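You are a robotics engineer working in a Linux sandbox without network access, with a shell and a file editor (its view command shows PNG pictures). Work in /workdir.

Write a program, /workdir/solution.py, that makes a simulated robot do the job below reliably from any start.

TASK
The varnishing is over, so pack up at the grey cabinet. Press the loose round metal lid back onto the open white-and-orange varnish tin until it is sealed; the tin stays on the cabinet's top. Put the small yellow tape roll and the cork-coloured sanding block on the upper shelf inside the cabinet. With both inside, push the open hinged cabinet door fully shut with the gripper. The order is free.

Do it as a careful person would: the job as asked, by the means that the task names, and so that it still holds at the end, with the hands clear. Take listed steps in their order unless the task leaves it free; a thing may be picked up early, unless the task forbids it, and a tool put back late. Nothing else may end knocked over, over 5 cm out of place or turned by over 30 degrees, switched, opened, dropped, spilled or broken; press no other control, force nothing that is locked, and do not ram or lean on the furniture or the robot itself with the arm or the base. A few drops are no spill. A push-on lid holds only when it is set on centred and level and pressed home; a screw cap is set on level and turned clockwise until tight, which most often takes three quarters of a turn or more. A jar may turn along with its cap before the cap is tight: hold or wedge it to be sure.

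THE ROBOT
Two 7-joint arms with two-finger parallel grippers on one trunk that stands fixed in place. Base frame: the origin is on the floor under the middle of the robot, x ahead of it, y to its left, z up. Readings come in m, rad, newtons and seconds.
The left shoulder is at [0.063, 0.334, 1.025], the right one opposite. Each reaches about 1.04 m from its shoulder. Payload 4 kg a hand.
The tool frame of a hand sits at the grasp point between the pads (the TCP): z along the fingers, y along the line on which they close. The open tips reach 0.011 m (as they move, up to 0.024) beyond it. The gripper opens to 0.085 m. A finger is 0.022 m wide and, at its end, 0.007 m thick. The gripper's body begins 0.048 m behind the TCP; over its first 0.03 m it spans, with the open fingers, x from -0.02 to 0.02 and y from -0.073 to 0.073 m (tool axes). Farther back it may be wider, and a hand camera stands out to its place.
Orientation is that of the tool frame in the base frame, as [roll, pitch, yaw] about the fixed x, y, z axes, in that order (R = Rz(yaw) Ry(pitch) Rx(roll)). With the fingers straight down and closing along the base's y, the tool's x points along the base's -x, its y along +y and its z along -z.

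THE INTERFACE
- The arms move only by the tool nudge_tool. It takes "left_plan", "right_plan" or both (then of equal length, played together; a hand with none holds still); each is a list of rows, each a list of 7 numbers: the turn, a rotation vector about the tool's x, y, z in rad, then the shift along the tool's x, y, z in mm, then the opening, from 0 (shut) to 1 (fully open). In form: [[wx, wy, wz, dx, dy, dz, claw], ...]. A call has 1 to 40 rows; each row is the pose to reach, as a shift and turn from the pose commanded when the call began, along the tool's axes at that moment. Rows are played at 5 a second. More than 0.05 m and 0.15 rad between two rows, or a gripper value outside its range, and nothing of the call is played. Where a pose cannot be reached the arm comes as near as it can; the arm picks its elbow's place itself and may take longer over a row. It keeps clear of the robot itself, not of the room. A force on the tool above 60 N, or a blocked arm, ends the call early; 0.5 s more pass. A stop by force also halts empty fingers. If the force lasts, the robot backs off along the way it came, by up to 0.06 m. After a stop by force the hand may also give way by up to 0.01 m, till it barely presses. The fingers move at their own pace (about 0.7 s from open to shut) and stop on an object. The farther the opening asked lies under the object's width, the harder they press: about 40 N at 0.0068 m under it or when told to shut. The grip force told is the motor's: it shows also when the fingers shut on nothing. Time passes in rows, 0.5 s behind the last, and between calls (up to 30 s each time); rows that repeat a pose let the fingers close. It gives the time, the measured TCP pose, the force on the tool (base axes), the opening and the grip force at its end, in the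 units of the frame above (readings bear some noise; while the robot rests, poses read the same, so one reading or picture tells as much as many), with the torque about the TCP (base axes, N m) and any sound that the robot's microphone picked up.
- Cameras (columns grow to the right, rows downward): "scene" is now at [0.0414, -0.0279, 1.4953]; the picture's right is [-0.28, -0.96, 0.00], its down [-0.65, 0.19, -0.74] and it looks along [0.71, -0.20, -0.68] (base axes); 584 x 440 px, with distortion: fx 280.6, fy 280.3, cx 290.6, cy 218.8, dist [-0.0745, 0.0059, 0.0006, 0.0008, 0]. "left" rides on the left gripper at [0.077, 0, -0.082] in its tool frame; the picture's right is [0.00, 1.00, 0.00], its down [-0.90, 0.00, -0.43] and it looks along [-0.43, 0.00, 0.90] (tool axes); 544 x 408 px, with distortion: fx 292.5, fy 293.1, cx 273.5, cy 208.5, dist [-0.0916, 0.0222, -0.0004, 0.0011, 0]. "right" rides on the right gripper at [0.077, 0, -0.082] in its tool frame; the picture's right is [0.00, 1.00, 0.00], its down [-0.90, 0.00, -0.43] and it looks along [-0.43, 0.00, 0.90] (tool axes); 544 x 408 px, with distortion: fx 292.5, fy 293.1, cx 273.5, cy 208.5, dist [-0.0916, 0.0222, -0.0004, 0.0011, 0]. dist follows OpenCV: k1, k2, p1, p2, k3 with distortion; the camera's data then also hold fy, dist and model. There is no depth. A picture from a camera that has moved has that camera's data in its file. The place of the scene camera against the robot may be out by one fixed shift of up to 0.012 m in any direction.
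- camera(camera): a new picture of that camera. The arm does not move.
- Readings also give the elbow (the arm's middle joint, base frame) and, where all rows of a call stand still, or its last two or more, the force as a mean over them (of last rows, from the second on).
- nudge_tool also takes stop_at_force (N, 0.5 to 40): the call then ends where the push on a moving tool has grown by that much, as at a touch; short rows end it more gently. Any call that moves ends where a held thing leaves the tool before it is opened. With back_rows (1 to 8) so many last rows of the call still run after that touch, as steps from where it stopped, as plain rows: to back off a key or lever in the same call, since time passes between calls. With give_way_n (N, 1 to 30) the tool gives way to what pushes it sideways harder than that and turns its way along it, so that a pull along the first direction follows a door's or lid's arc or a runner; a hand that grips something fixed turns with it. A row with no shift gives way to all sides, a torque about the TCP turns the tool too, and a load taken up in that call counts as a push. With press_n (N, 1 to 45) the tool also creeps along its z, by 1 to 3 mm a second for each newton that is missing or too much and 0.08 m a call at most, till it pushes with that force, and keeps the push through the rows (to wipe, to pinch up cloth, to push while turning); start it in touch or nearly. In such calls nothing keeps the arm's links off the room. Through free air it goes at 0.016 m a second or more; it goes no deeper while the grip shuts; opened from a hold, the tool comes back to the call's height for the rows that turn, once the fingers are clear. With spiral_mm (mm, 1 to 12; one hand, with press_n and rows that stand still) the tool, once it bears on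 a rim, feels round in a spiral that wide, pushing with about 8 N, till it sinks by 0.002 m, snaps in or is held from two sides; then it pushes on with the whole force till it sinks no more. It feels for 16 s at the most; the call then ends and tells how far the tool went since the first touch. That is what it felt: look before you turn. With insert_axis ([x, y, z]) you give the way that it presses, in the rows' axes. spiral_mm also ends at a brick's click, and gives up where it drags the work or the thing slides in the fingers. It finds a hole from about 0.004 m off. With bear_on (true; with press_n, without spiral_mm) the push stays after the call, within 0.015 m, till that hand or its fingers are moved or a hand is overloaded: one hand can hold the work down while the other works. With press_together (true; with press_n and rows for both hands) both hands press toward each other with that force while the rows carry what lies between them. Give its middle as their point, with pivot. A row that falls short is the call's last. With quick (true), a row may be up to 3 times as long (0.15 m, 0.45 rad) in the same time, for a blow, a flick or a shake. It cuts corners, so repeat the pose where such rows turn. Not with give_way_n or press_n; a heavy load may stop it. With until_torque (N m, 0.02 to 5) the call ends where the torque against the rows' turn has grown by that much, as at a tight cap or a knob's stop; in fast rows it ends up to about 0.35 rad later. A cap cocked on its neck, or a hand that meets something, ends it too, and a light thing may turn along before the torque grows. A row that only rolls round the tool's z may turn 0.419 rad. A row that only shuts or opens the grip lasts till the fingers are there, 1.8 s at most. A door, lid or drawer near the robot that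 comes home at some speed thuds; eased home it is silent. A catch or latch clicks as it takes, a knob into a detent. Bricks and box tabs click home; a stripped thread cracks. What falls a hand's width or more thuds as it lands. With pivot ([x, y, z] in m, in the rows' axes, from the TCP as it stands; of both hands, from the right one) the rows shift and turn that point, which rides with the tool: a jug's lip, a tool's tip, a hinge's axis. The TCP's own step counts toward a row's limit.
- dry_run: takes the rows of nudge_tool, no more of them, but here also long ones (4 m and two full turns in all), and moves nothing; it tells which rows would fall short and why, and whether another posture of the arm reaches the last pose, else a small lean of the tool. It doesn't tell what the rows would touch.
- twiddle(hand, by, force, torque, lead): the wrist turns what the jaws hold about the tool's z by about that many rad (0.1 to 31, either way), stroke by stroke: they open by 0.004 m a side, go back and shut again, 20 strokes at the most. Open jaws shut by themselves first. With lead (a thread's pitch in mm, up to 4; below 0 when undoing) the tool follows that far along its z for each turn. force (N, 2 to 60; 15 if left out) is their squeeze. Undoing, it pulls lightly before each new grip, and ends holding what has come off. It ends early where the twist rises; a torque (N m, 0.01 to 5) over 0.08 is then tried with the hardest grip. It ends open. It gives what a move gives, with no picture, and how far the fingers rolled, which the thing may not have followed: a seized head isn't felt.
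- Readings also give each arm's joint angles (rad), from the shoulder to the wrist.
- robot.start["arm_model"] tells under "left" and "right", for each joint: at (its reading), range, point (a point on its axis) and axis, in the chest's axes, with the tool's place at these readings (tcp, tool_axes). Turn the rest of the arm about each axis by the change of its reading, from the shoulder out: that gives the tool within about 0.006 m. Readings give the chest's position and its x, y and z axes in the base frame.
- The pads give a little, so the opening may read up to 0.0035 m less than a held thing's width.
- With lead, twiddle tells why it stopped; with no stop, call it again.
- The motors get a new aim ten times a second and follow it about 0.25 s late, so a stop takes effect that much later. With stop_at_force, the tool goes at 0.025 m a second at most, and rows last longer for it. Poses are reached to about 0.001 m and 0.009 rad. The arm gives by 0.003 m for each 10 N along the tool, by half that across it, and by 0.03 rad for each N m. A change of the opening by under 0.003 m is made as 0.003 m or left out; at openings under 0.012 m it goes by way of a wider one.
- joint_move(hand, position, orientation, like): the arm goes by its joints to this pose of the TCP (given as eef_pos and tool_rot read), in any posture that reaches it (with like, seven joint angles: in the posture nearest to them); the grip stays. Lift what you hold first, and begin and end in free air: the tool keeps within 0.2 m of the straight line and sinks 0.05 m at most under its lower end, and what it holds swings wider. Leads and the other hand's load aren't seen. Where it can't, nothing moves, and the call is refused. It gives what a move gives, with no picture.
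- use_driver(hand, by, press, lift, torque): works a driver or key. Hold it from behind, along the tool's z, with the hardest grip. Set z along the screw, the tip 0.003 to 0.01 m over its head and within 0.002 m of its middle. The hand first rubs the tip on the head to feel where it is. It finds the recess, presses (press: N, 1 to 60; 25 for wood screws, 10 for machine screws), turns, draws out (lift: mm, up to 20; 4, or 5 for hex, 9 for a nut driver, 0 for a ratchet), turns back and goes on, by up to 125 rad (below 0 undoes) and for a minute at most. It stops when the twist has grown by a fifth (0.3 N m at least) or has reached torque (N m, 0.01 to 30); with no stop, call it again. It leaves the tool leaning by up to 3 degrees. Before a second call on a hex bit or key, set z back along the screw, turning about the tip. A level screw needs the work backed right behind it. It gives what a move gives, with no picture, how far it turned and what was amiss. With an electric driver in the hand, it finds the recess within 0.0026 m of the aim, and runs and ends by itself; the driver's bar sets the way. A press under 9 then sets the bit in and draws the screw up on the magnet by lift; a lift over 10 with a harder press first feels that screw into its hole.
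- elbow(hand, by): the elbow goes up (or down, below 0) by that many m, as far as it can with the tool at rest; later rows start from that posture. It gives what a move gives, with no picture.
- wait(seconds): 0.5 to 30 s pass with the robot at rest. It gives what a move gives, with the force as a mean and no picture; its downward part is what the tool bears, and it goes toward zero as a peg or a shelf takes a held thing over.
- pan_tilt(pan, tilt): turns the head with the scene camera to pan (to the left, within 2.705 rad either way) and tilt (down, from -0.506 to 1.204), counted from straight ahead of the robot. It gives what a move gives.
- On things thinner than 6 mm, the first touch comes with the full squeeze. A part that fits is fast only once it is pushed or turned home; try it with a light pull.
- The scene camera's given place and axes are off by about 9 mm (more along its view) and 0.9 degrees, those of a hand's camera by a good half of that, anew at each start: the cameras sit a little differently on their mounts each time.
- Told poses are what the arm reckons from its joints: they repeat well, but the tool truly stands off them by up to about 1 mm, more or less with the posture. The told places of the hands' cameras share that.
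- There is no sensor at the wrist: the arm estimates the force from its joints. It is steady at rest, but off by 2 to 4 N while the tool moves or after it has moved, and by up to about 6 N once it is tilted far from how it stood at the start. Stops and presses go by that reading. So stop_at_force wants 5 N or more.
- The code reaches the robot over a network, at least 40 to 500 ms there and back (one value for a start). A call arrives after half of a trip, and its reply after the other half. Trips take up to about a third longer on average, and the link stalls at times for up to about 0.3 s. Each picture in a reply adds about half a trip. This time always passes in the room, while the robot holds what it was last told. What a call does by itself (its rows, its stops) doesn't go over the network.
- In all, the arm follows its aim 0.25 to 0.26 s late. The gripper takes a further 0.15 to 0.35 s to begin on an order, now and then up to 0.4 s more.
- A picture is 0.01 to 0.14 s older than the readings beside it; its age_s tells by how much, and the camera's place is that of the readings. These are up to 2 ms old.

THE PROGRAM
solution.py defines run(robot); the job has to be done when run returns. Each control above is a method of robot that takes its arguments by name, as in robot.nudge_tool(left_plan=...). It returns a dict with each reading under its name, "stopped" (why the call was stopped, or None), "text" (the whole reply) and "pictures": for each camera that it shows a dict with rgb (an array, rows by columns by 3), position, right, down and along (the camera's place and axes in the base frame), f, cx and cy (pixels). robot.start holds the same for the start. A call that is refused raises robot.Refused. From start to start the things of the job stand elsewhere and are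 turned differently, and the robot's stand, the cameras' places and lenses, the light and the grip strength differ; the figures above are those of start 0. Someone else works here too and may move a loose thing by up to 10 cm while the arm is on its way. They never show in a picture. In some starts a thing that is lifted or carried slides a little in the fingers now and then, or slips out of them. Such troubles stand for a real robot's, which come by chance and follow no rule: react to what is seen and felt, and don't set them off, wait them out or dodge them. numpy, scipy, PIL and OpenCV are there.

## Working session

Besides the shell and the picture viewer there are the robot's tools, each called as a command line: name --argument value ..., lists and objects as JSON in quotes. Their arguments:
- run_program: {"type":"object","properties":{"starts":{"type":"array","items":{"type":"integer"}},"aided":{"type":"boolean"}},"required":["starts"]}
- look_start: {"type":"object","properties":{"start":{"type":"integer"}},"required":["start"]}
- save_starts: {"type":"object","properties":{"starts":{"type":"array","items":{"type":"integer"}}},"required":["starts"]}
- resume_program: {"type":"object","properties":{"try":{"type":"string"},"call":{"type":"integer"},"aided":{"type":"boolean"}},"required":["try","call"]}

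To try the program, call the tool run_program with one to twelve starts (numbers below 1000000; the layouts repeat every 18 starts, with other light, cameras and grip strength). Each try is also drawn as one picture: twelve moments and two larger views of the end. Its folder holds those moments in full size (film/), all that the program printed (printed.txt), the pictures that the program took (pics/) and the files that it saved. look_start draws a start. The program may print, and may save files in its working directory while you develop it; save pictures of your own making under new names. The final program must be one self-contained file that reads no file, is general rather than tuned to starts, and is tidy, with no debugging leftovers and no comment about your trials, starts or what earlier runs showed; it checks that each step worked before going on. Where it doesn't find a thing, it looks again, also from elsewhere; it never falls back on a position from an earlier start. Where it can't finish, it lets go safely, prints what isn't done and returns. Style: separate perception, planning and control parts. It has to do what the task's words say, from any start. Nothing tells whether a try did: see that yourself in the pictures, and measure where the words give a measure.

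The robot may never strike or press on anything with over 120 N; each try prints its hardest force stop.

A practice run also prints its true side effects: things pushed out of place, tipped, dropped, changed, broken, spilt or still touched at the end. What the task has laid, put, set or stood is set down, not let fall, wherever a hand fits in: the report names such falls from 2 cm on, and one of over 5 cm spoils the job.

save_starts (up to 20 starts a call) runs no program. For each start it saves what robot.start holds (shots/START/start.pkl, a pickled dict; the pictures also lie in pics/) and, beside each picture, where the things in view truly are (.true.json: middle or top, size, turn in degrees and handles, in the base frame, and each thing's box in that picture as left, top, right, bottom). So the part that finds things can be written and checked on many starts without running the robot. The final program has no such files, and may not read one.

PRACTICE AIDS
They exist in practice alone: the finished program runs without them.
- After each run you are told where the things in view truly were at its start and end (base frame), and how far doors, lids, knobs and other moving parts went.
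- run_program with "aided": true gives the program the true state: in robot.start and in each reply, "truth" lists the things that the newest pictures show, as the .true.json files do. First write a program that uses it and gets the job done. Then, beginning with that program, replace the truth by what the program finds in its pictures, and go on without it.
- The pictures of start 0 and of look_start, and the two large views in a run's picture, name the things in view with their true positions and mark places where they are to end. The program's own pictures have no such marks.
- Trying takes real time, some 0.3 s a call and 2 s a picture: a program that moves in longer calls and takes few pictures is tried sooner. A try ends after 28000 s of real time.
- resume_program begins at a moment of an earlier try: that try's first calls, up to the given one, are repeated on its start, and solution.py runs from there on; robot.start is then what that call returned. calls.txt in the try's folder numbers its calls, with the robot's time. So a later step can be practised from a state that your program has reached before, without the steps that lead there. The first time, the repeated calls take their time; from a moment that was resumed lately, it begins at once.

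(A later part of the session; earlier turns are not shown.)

View /tmp/a.png

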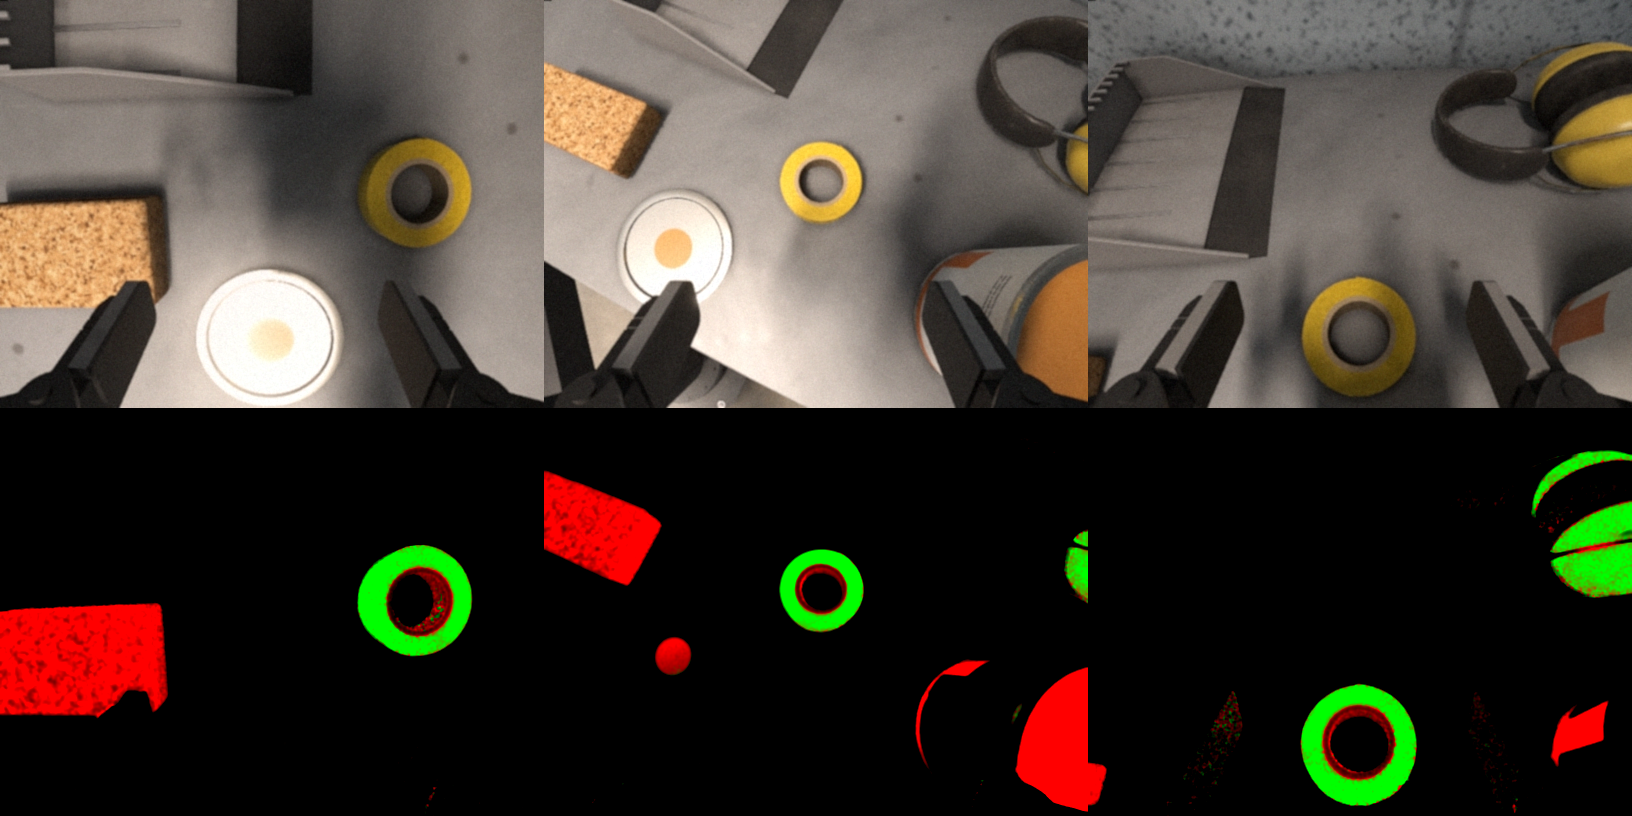

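```bash
cd /workdir/dev; wc -l *.py; cat build.sh; cat a_head.py
```

```text
   145 a_head.py
   118 b_cab.py
   206 b_perc.py
   137 b_top.py
    50 base0.py
   214 c_opts.py
   280 c_plan.py
   129 d_ctrl.py
    21 dbg.py
    17 e1.py
    32 e2.py
    50 e3.py
    16 e4.py
    20 e5.py
   513 e_job.py
    28 geo.py
    34 kin0.py
     9 mont.py
    17 off.py
    16 t1.py
    19 t10.py
    37 t11.py
    12 t12.py
    15 t13.py
    10 t2.py
    32 t3.py
    33 t4.py
     9 t5.py
     9 t6.py
    11 t7.py
    19 t8.py
    29 t9.py
    35 xlib.py
  2322 total
#!/bin/sh
cd /workdir/dev
if [ "$1" = final ]; then cat a_head.py b_perc.py b_cab.py b_top.py c_plan.py c_opts.py d_ctrl.py e_job.py | grep -v -E '^\s*(DBG|LOG|SNAP)\(' > ../solution.py
else cat a_head.py b_perc.py b_cab.py b_top.py c_plan.py c_opts.py d_ctrl.py dbg.py e_job.py $1 > ../solution.py; fi
python -c "import ast;ast.parse(open('/workdir/solution.py').read())" && wc -l ../solution.py
"""Pack up at the grey cabinet: seal the varnish tin, shelve the tape and the sanding block, shut the door.

The file has five parts: the known shapes, perception, planning, control, and the job itself.
Lengths are in metres, angles in radians, forces in newtons, and places in the robot's base frame.
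The cabinet's own frame has its origin on the floor under the middle of its front, with u running
into the cabinet and v to the left.
"""
from collections import namedtuple
from contextlib import contextmanager, suppress

import cv2
import numpy as np
from scipy.ndimage import distance_transform_edt, map_coordinates
from scipy.optimize import least_squares
from scipy.sparse.csgraph import dijkstra
from scipy.spatial.transform import Rotation

# ======================================================================================
# Known shapes and plain geometry
# ======================================================================================

TOP_Z = 0.900               # the cabinet's top
TOP_THICKNESS = 0.022
HALF_WIDTH = 0.374
DEPTH = 0.450
SHELF_Z = 0.482             # the upper shelf
SHELF_FRONT = 0.031
FLOOR_Z = 0.070             # the cabinet's floor
HINGE_V = -0.349
DOOR_WIDTH = 0.347
DOOR_THICKNESS = 0.018
DOOR_TOP = 0.875
SIDE_WALL_V = -0.500

TIN_RADIUS, TIN_HEIGHT = 0.053, 0.117
LID_RADIUS, LID_HEIGHT, DOT_RADIUS = 0.0525, 0.0035, 0.0175
TAPE_RADIUS, TAPE_HEIGHT = 0.031, 0.019
BLOCK_SIZE = np.array([0.110, 0.062, 0.030])
RIM_Z = TOP_Z + TIN_HEIGHT

FULL_OPENING = 0.085
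FINGER_WIDTH = 0.022
FINGER_THICKNESS = 0.007

PLATFORM_MIDDLE, PLATFORM_HALF, PLATFORM_Z = np.array([0.035, 0.0]), np.array([0.13, 0.45]), 0.745

UP = np.array([0.0, 0.0, 1.0])
HANDS = ("right", "left")
OTHER = {"right": "left", "left": "right"}

Pose = namedtuple("Pose", "p R")


class Trouble(Exception):
    """A step did not work out."""


class NoWay(Trouble):
    """The arm cannot get there without meeting something."""


class Slipped(Trouble):
    """What the hand held has left it."""


def unit(vector):
    vector = np.asarray(vector, float)
    return vector / np.linalg.norm(vector)


def level(heading):
    """The level unit vector with that heading."""
    return np.array([np.cos(heading), np.sin(heading), 0.0])


def heading_of(vector):
    return float(np.arctan2(vector[1], vector[0]))


def wrap(angle):
    return (angle + np.pi) % (2 * np.pi) - np.pi


def about_z(angle):
    return np.column_stack([level(angle), level(angle + np.pi / 2), UP])


def at_height(point, z):
    return np.array([point[0], point[1], z])


def flat_distance(a, b):
    return float(np.hypot(a[0] - b[0], a[1] - b[1]))


def shifted(pose, shift):
    return Pose(pose.p + shift, pose.R)


def angle_between(a, b):
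    return float(Rotation.from_matrix(a.T @ b).magnitude())


def hand_axes(heading, pitch, roll=0.0):
    """Tool axes with the fingers along heading and pitch below level; at roll 0 the camera is on top."""
    z = level(heading) * np.cos(pitch) - UP * np.sin(pitch)
    x = level(heading) * np.sin(pitch) + UP * np.cos(pitch)
    return np.column_stack([x, np.cross(z, x), z]) @ about_z(roll)


def tip_reach(opening):
    """How far the finger tips stand beyond the TCP at that opening."""
    return float(np.sqrt(0.0575 ** 2 - (opening / 2 - 0.0056) ** 2)) - 0.0332


def between(a, b, count):
    """count evenly spaced poses after a, the last of them b."""
    turn = Rotation.from_matrix(a.R.T @ b.R).as_rotvec()
    return [Pose(a.p + (b.p - a.p) * t, a.R @ Rotation.from_rotvec(turn * t).as_matrix())
            for t in np.arange(1, count + 1) / count]


def steps_needed(a, b, step, turn):
    return max(1, int(np.ceil(max(np.linalg.norm(b.p - a.p) / step, angle_between(a.R, b.R) / turn))))


class Cabinet:
    """Where the cabinet stands, and how far its right door is open."""

    def __init__(self, x, y, yaw, door):
        self.origin, self.yaw, self.door = np.array([x, y, 0.0]), yaw, door
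        self.axes = about_z(yaw)
        self.inward, self.leftward = self.axes[:, 0], self.axes[:, 1]

    def place(self, uvz):
        return self.origin + np.asarray(uvz, float) @ self.axes.T

    def local(self, points):
        return (np.asarray(points, float) - self.origin) @ self.axes

    def on_door(self, along, out, z, angle=None):
        """The point so far along the door from its hinge and so far out from its outer face."""
        angle = self.door if angle is None else angle
        return self.place(np.array([0.0, HINGE_V, z]) + about_z(angle) @ [-out, along, 0.0])
```

```bash
cd /workdir/dev; cat b_perc.py
```

```text
# ======================================================================================
# Perception
# ======================================================================================

# A patch of colour: an upright prism with that footprint, at these heights over what it stands on.
Shape = namedtuple("Shape", "colour half corner heights hole", defaults=(0.0,))
Sighting = namedtuple("Sighting", "place yaw shape score doubt", defaults=(1.0, 0.0))
Surface = namedtuple("Surface", "z u_range v_range")


def round_shape(colour, radius, heights, hole=0.0):
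    return Shape(colour, np.array([radius, radius]), radius, heights, hole)


def block_shape(length, width, height):
    return Shape("orange", np.array([length, width]) / 2, 0.003, tuple(np.linspace(0.001, height, 7)))


DOT = round_shape("orange", DOT_RADIUS, (LID_HEIGHT,))
TIN_MOUTH = round_shape("orange", 0.0435, (TIN_HEIGHT - 0.004,))
TAPE = round_shape("yellow", TAPE_RADIUS, tuple(np.linspace(0.001, TAPE_HEIGHT, 5)), hole=0.0185)
BLOCK = block_shape(*BLOCK_SIZE)
BLOCK_ON_EDGE = block_shape(*BLOCK_SIZE[[0, 2, 1]])
# The whole of those things that are known by a patch on them.
BODIES = {"tin": round_shape(None, TIN_RADIUS, tuple(np.linspace(0, TIN_HEIGHT + LID_HEIGHT, 9))),
          "lid": round_shape(None, LID_RADIUS, (LID_HEIGHT,))}

TOP = Surface(TOP_Z, (0.0, DEPTH), (-HALF_WIDTH, HALF_WIDTH))
SHELF = Surface(SHELF_Z, (SHELF_FRONT, 0.30), (-0.345, 0.0))


def ramp(value, low, high):
    return np.clip((value - low) / (high - low), 0, 1)


def outline_distance(offsets, half, corner):
    """Signed distance in the plane from a rectangle with rounded corners."""
    a, b = np.moveaxis(np.abs(offsets) - half + corner, -1, 0)
    return np.hypot(np.maximum(a, 0), np.maximum(b, 0)) + np.minimum(np.maximum(a, b), 0) - corner


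class Camera:
    """A picture's camera, put right by its mounting error: a shift and a turn in its own axes."""

    def __init__(self, picture, error=np.zeros(6)):
        told = np.array([picture["right"], picture["down"], picture["along"]], float)
        self.position = np.array(picture["position"]) + error[:3] @ told
        self.axes = Rotation.from_rotvec(error[3:]).as_matrix() @ told
        self.focal = np.array([picture["f"], picture.get("fy", picture["f"])])
        self.middle = np.array([picture["cx"], picture["cy"]])
        self.distortion = np.array(picture.get("dist", np.zeros(5)), float)
        self.size = np.array(picture["rgb"].shape[1::-1])

    def project(self, points):
        """The pixels of points, and which of them lie in the picture."""
        seen = (points - self.position) @ self.axes.T
        x, y = np.moveaxis(seen[..., :2] / np.maximum(seen[..., 2:], 1e-3), -1, 0).clip(-3, 3)
        k1, k2, p1, p2, k3 = self.distortion
        r = x * x + y * y
        radial = 1 + r * (k1 + r * (k2 + r * k3))
        pixels = np.stack([x * radial + 2 * p1 * x * y + p2 * (r + 2 * x * x),
                           y * radial + 2 * p2 * x * y + p1 * (r + 2 * y * y)], axis=-1) * self.focal + self.middle
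        return pixels, (r < 2.5) & ((pixels > 2) & (pixels < self.size - 3)).all(axis=-1)

    def rays(self):
        """The unit ray of each pixel."""
        pixels = np.stack(np.meshgrid(*map(np.arange, self.size)), axis=-1).reshape(-1, 1, 2)
        flat = cv2.undistortPoints((pixels - self.middle) / self.focal, np.eye(3), self.distortion)[:, 0]
        rays = np.column_stack([flat, np.ones(len(flat))]) @ self.axes
        return (rays / np.linalg.norm(rays, axis=1, keepdims=True)).reshape(*self.size[::-1], 3)


class View(Camera):
    """A picture, and which of its pixels show the room rather than the robot (given as balls)."""

    def __init__(self, picture, error, robot_balls, doubt=0.0):
        super().__init__(picture, error)
        self.picture, self.robot_balls, self.doubt, self.tints = picture, robot_balls, doubt, {}
        self.rgb = np.asarray(picture["rgb"], np.float32)
        self.ray = self.rays()
        self.free = outline_distance(self.trace(PLATFORM_Z) - PLATFORM_MIDDLE, PLATFORM_HALF + 0.02, 0.0) > 0
        for middle, radius in zip(*robot_balls):
            far = np.linalg.norm(middle - self.position)
            if far > 1.15 * radius:
                self.free &= self.ray @ (middle - self.position) < np.sqrt(far ** 2 - (1.1 * radius) ** 2)

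    def corrected(self, error):
        """The same picture, once its camera's mounting error is known."""
        return View(self.picture, error, self.robot_balls)

    def trace(self, z, pixels=...):
        """Where the rays of those pixels come down to height z."""
        ray = self.ray[pixels]
        drop = max(self.position[2] - z, 1e-4)
        return self.position[:2] + ray[..., :2] * (drop / np.maximum(-ray[..., 2:], 1e-6))

    def lookup(self, image, points, outside=0.0):
        """An image's values at the pixels of points."""
        pixels, inside = self.project(points)
        flat = np.where(inside[..., None], pixels, -9).reshape(-1, 2)
        return map_coordinates(image, flat[:, ::-1].T, order=1, cval=outside).reshape(inside.shape)

    def colours(self, cabinet, surface):
        """How orange and how yellow each pixel is, with the grey surface as the measure of white."""
        if surface not in self.tints:
            self.tints[surface] = self.measure_colours(cabinet, surface)
        return self.tints[surface]

    def measure_colours(self, cabinet, surface):
        spot = cabinet.local(np.dstack([self.trace(surface.z), np.zeros(self.free.shape)]))
        on_it = self.free & within(spot[..., 0], *surface.u_range) & within(spot[..., 1], *surface.v_range)
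        smooth = cv2.GaussianBlur(self.rgb, (0, 0), 0.8)
        sample = smooth[on_it if on_it.sum() > 300 else self.free] + 1
        tint = np.median(sample / sample.mean(axis=1, keepdims=True), axis=0)
        red, green, blue = np.moveaxis(smooth / tint, -1, 0)
        warm = ramp((red - blue) / (red + green + blue + 15), 0.07, 0.19)
        yellow = ramp((green - blue) / np.maximum(red - blue, 1), 0.66, 0.78)
        return {"orange": warm * (1 - yellow), "yellow": warm * yellow}


def within(values, low, high):
    return (values > low) & (values < high)


def miss_distance(view, pixels, shape, foot, x, y, yaw):
    """How far the rays of those pixels pass outside the shape, as it stands at that place on height foot."""
    turn = about_z(yaw)[:2, :2]
    offsets = [(view.trace(foot + height, pixels) - (x, y)) @ turn for height in shape.heights]
    miss = np.min([outline_distance(offset, shape.half, shape.corner) for offset in offsets], axis=0)
    return np.maximum(miss, shape.hole - np.linalg.norm(offsets[-1], axis=-1)) if shape.hole else miss


def fit_shape(view, colour, usable, shape, foot, guess):
    """Move the shape from the guess (x, y, yaw) till it covers its patch of colour; the score is their overlap."""
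    turning = shape.corner < shape.half.max()
    pose, extent = np.array(guess, float), np.hypot(*shape.half) + shape.heights[-1] - shape.heights[0]
    grain = np.linalg.norm(view.position - [*pose[:2], foot + shape.heights[-1]]) / view.focal[0]
    near = np.nonzero(usable & (np.linalg.norm(view.trace(foot + shape.heights[-1]) - pose[:2], axis=-1) < extent + 0.04))
    near = tuple(index[::len(near[0]) // 9000 + 1] for index in near)
    for softness, band in ((max(0.003, grain), 0.02), (0.8 * grain, 0.004 + 2 * grain)):
        chosen = np.abs(miss_distance(view, near, shape, foot, *pose)) < band
        pixels = tuple(index[chosen] for index in near)
        if len(pixels[0]) < 20:
            return None

        def mismatch(free):
            miss = miss_distance(view, pixels, shape, foot, *free[:2], free[-1] if turning else 0.0)
            return 0.5 - 0.5 * np.tanh(miss / softness) - colour[pixels]

        count = 3 if turning else 2
        pose[:count] = least_squares(mismatch, pose[:count], x_scale=[0.01, 0.01, 0.2][:count], max_nfev=12).x
    miss = miss_distance(view, near, shape, foot, *pose)
    inside, patch = miss < 0, (colour[near] > 0.5) & (miss < 0.008 + grain)
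    grid = np.mgrid[-1:1:9j, -1:1:9j].reshape(2, -1).T * shape.half * 0.85 @ about_z(pose[2])[:2, :2].T + pose[:2]
    shown = view.lookup(usable.astype(np.float32), np.column_stack([grid, np.full(81, foot + shape.heights[-1])])).mean()
    score = (inside & patch).sum() / max((inside | patch).sum(), 1) * min(1.0, shown / 0.7)
    place = np.array([*pose[:2], foot])
    sight = view.position - place - UP * shape.heights[-1]
    return Sighting(place, pose[2], shape, score, view.doubt + 0.008 * (sight @ sight) / max(sight[2], 0.01))


def covered(view, thing, shape, margin):
    """The pixels that a thing of that shape covers."""
    return miss_distance(view, ..., shape._replace(hole=0.0), thing.place[2], *thing.place[:2], thing.yaw) < margin


def sightings(view, cabinet, surface, shape, foot=None, hidden=False, tries=3):
    """The places on a surface where the picture, but for its hidden pixels, shows the shape; best first."""
    foot = surface.z if foot is None else foot
    colour, usable, cell = view.colours(cabinet, surface)[shape.colour], view.free & ~np.array(hidden), 0.004
    u, v = np.meshgrid(np.arange(surface.u_range[0] - 0.05, surface.u_range[1] + 0.03, cell),
                       np.arange(surface.v_range[0] - 0.05, surface.v_range[1] + 0.05, cell))
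    places = cabinet.place(np.dstack([u, v, np.full(u.shape, foot + np.mean(shape.heights))]))
    plan = view.lookup(colour * usable, places).astype(np.float32)
    spread = np.sqrt(shape.half.prod()) / cell
    blob = cv2.GaussianBlur(plan, (0, 0), 0.7 * spread) - cv2.GaussianBlur(plan, (0, 0), 1.4 * spread)
    peaks = np.argwhere((blob >= cv2.dilate(blob, np.ones((9, 9)))) & (blob > 0.06))
    found = []
    for peak in sorted(map(tuple, peaks), key=lambda peak: -blob[peak])[:tries]:
        offsets = (places - places[peak])[..., :2]
        offsets = offsets[(plan > 0.5) & (np.linalg.norm(offsets, axis=-1) < 0.07)]
        yaw = heading_of(np.linalg.eigh(offsets.T @ offsets)[1][:, 1])
        seen = fit_shape(view, colour, usable, shape, foot, (*places[peak][:2], yaw))
        if seen is not None:
            u, v, _ = cabinet.local(seen.place)
            if within(u, *(surface.u_range + np.array([-0.03, 0.03]))) and within(v, *(surface.v_range + np.array([-0.03, 0.03]))):
                found.append(seen)
    return sorted(found, key=lambda seen: -seen.score)


def mounting_error(shots, height):
    """A hand camera's mounting error, from pictures and the pixels where they show one point of known height.

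    Returns the error, the point, and the worst misfit in pixels.
    """
    def misfit(values):
        point = np.r_[values[6:], height]
        return np.concatenate([Camera(picture, values[:6]).project(point)[0] - pixel for picture, pixel, _ in shots])

    def residuals(values):
        return np.r_[misfit(values) / 0.7, values[:3] / 0.005, values[3:6] / 0.009]

    values = least_squares(residuals, np.r_[np.zeros(6), shots[-1][2][:2]], x_scale=0.005).x
    return values[:6], np.r_[values[6:], height], np.abs(misfit(values)).max()
```

```bash
cd /workdir/dev; cat b_top.py
```

```text
def circle(middle, radius, angles):
    """Points round a level circle; middle and radius may be many."""
    return middle + np.asarray(radius)[..., None] * np.stack([np.cos(angles), np.sin(angles), 0 * angles], axis=-1)


def tin_outline(edges, place):
    """How clearly a view shows the rim, the two sides and the foot of a tin at that place."""
    toward = edges.view.position - place
    facing, half = heading_of(toward), np.arccos(min(1.0, TIN_RADIUS / np.hypot(*toward[:2])))
    arc = np.array([0.0, 0.05])
    rim = circle(at_height(place, RIM_Z), TIN_RADIUS, np.linspace(0, 2 * np.pi, 20, endpoint=False)[:, None] + arc)
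    foot = circle(place, TIN_RADIUS, facing + np.linspace(-half, half, 10)[:, None] + arc)
    sides = dashes([(point, point + UP * TIN_HEIGHT) for point in circle(place, TIN_RADIUS, facing + np.array([-half, half]))], 0.006)
    return edges.support(np.vstack([rim, foot, sides]) if half > 0.9 else rim, 2).mean()


def centre_of_rings(view, guess):
    """The middle of the fine rings that edge the tin's mouth and its lid, near a guess at their height."""
    grey = np.log(cv2.GaussianBlur(view.rgb.mean(axis=2), (0, 0), 0.6) + 10)
    rings = circle(0.0, np.arange(0.043, 0.056, 0.0005)[:, None], np.linspace(0, 2 * np.pi, 60, endpoint=False))
    best = np.array(guess, float)
    for step, count in ((0.001, 7), (0.00025, 4)):
        middles = best + np.mgrid[-count:count + 1, -count:count + 1, 0:1].reshape(3, -1).T * step
        points = middles[:, None, None] + rings
        steps = np.tanh(np.diff(view.lookup(grey, points), axis=1) / 0.08)
        best = middles[np.argmax((steps.mean(axis=2) ** 2).sum(axis=1))]
    return best


class Clutter:
    """The space just over the cabinet's top, as cells. A cell counts as filled till pictures show bare grey through it."""

    name = "clutter"
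    CELL = 0.008
    LOW = np.array([0.0, -HALF_WIDTH, TOP_Z + 0.012])
    HIGH = np.array([DEPTH, HALF_WIDTH, TOP_Z + 0.095])

    def __init__(self, cabinet):
        self.cabinet = cabinet
        self.cells = cabinet.place(np.moveaxis(np.mgrid[tuple(slice(a, b, self.CELL) for a, b in zip(self.LOW, self.HIGH))], 0, -1))
        self.shown, self.marked = np.zeros((2, *self.cells.shape[:3]))
        self.gaps = None

    def add(self, view, ours, hidden):
        """Count a picture in. ours are the pixels of the job's flat things, hidden those of the tin."""
        smooth = cv2.GaussianBlur(view.rgb, (0, 0), 1.0)
        shade = np.log(smooth + 10) - np.log(cv2.medianBlur(smooth.astype(np.uint8), 61) + 10.0)
        warm = sum(view.colours(self.cabinet, TOP).values()) > 0.3
        marks = ((np.abs(shade.mean(axis=2)) > 0.13) | warm) & ~ours
        marks = cv2.dilate(marks.astype(np.float32), np.ones((7, 7)))
        shown = view.lookup((view.free & ~hidden).astype(np.float32), self.cells) > 0.9
        self.shown += shown
        self.marked += shown & (view.lookup(marks, self.cells) > 0.5)
        self.gaps = None

    def leave_out(self, place, radius):
        """Take the cells round a place as empty, since a known thing stands there."""
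        self.shown += 5 * (np.linalg.norm((self.cells - place)[..., :2], axis=-1) < radius)
        self.gaps = None

    def distance(self, points):
        if self.gaps is None:
            filled = self.marked >= 0.75 * self.shown
            self.gaps = distance_transform_edt(~np.pad(filled, 12), sampling=self.CELL) - self.CELL / 2
        where = np.moveaxis((self.cabinet.local(points) - self.LOW) / self.CELL + 12, -1, 0)
        return map_coordinates(self.gaps, where, order=1, cval=1.0)


class Scene:
    """What is known of the cabinet and of the things of the job."""

    SHAPES = {"lid": (DOT,), "tape": (TAPE,), "block": (BLOCK, BLOCK_ON_EDGE)}
    LIKELY = 0.72           # the least score of a sighting that is believed
    NEARBY = 0.14           # how far from its last place a thing is still taken to be the same

    def __init__(self, cabinet):
        self.cabinet, self.clutter = cabinet, Clutter(cabinet)
        self.wanted = {"tin", "lid", "tape", "block"}       # what is to be found on the top
        self.on_top, self.on_shelf = {}, {}
        self.tin_open = True

    def tin_pixels(self, view):
        tin = self.on_top.get("tin")
        if tin is None:
            return np.zeros(view.free.shape, bool)
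        return covered(view, tin, BODIES["tin"], 0.004 + min(0.03, tin.doubt + view.doubt))

    def spot(self, view, name):
        """The view's best sighting of a thing on the top, near its last place if it has one; or None."""
        if name == "tin":
            found = sightings(view, self.cabinet, TOP, TIN_MOUTH)
            edges = Edges(view, 2.5) if found else None
            found = [seen._replace(score=min(seen.score + 0.1, 0.5 + 1.5 * tin_outline(edges, seen.place))) for seen in found]
        else:
            hidden = self.tin_pixels(view)
            found = [seen for shape in self.SHAPES[name] for seen in sightings(view, self.cabinet, TOP, shape, hidden=hidden)]
        if name in self.on_top:
            found = [seen for seen in found if flat_distance(seen.place, self.on_top[name].place) < self.NEARBY]
        return self.best(found)

    def best(self, found):
        return max((seen for seen in found if seen.score > self.LIKELY), key=lambda seen: seen.score, default=None)

    def spot_lid_on_tin(self, view):
        found = sightings(view, self.cabinet, TOP, DOT, foot=RIM_Z)
        return self.best(seen for seen in found if flat_distance(seen.place, self.on_top["tin"].place) < self.NEARBY)

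    def spot_on_shelf(self, view, name):
        return self.best(seen for shape in self.SHAPES[name] for seen in sightings(view, self.cabinet, SHELF, shape))

    def take_in(self, view, target=None):
        """Bring the places on the top up to date with a view; return its sighting of the target, if any."""
        found = {}
        for name in ("tin", "lid", "tape", "block"):
            seen = self.spot(view, name) if name in self.wanted and (self.tin_open or name != "tin") else None
            if seen is None:
                continue
            if name == "tin" and seen.doubt < 0.003:
                seen = seen._replace(place=at_height(centre_of_rings(view, at_height(seen.place, RIM_Z - 0.001)), TOP_Z))
            known, found[name] = self.on_top.get(name), seen
            sure = name == target or known is None or seen.score > 0.8
            if sure and (known is None or seen.doubt < known.doubt
                         or flat_distance(seen.place, known.place) > seen.doubt + known.doubt):
                self.on_top[name] = seen
        return found.get(target)

    def carve(self, view):
        """Learn from a view where the top is bare."""
        ours = np.zeros(view.free.shape, bool)
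        for name, thing in self.on_top.items():
            if name == "tin":
                self.clutter.leave_out(thing.place, TIN_RADIUS + 0.02)
            else:
                ours |= covered(view, thing, BODIES.get(name, thing.shape), 0.008)
        self.clutter.add(view, ours, self.tin_pixels(view))
```

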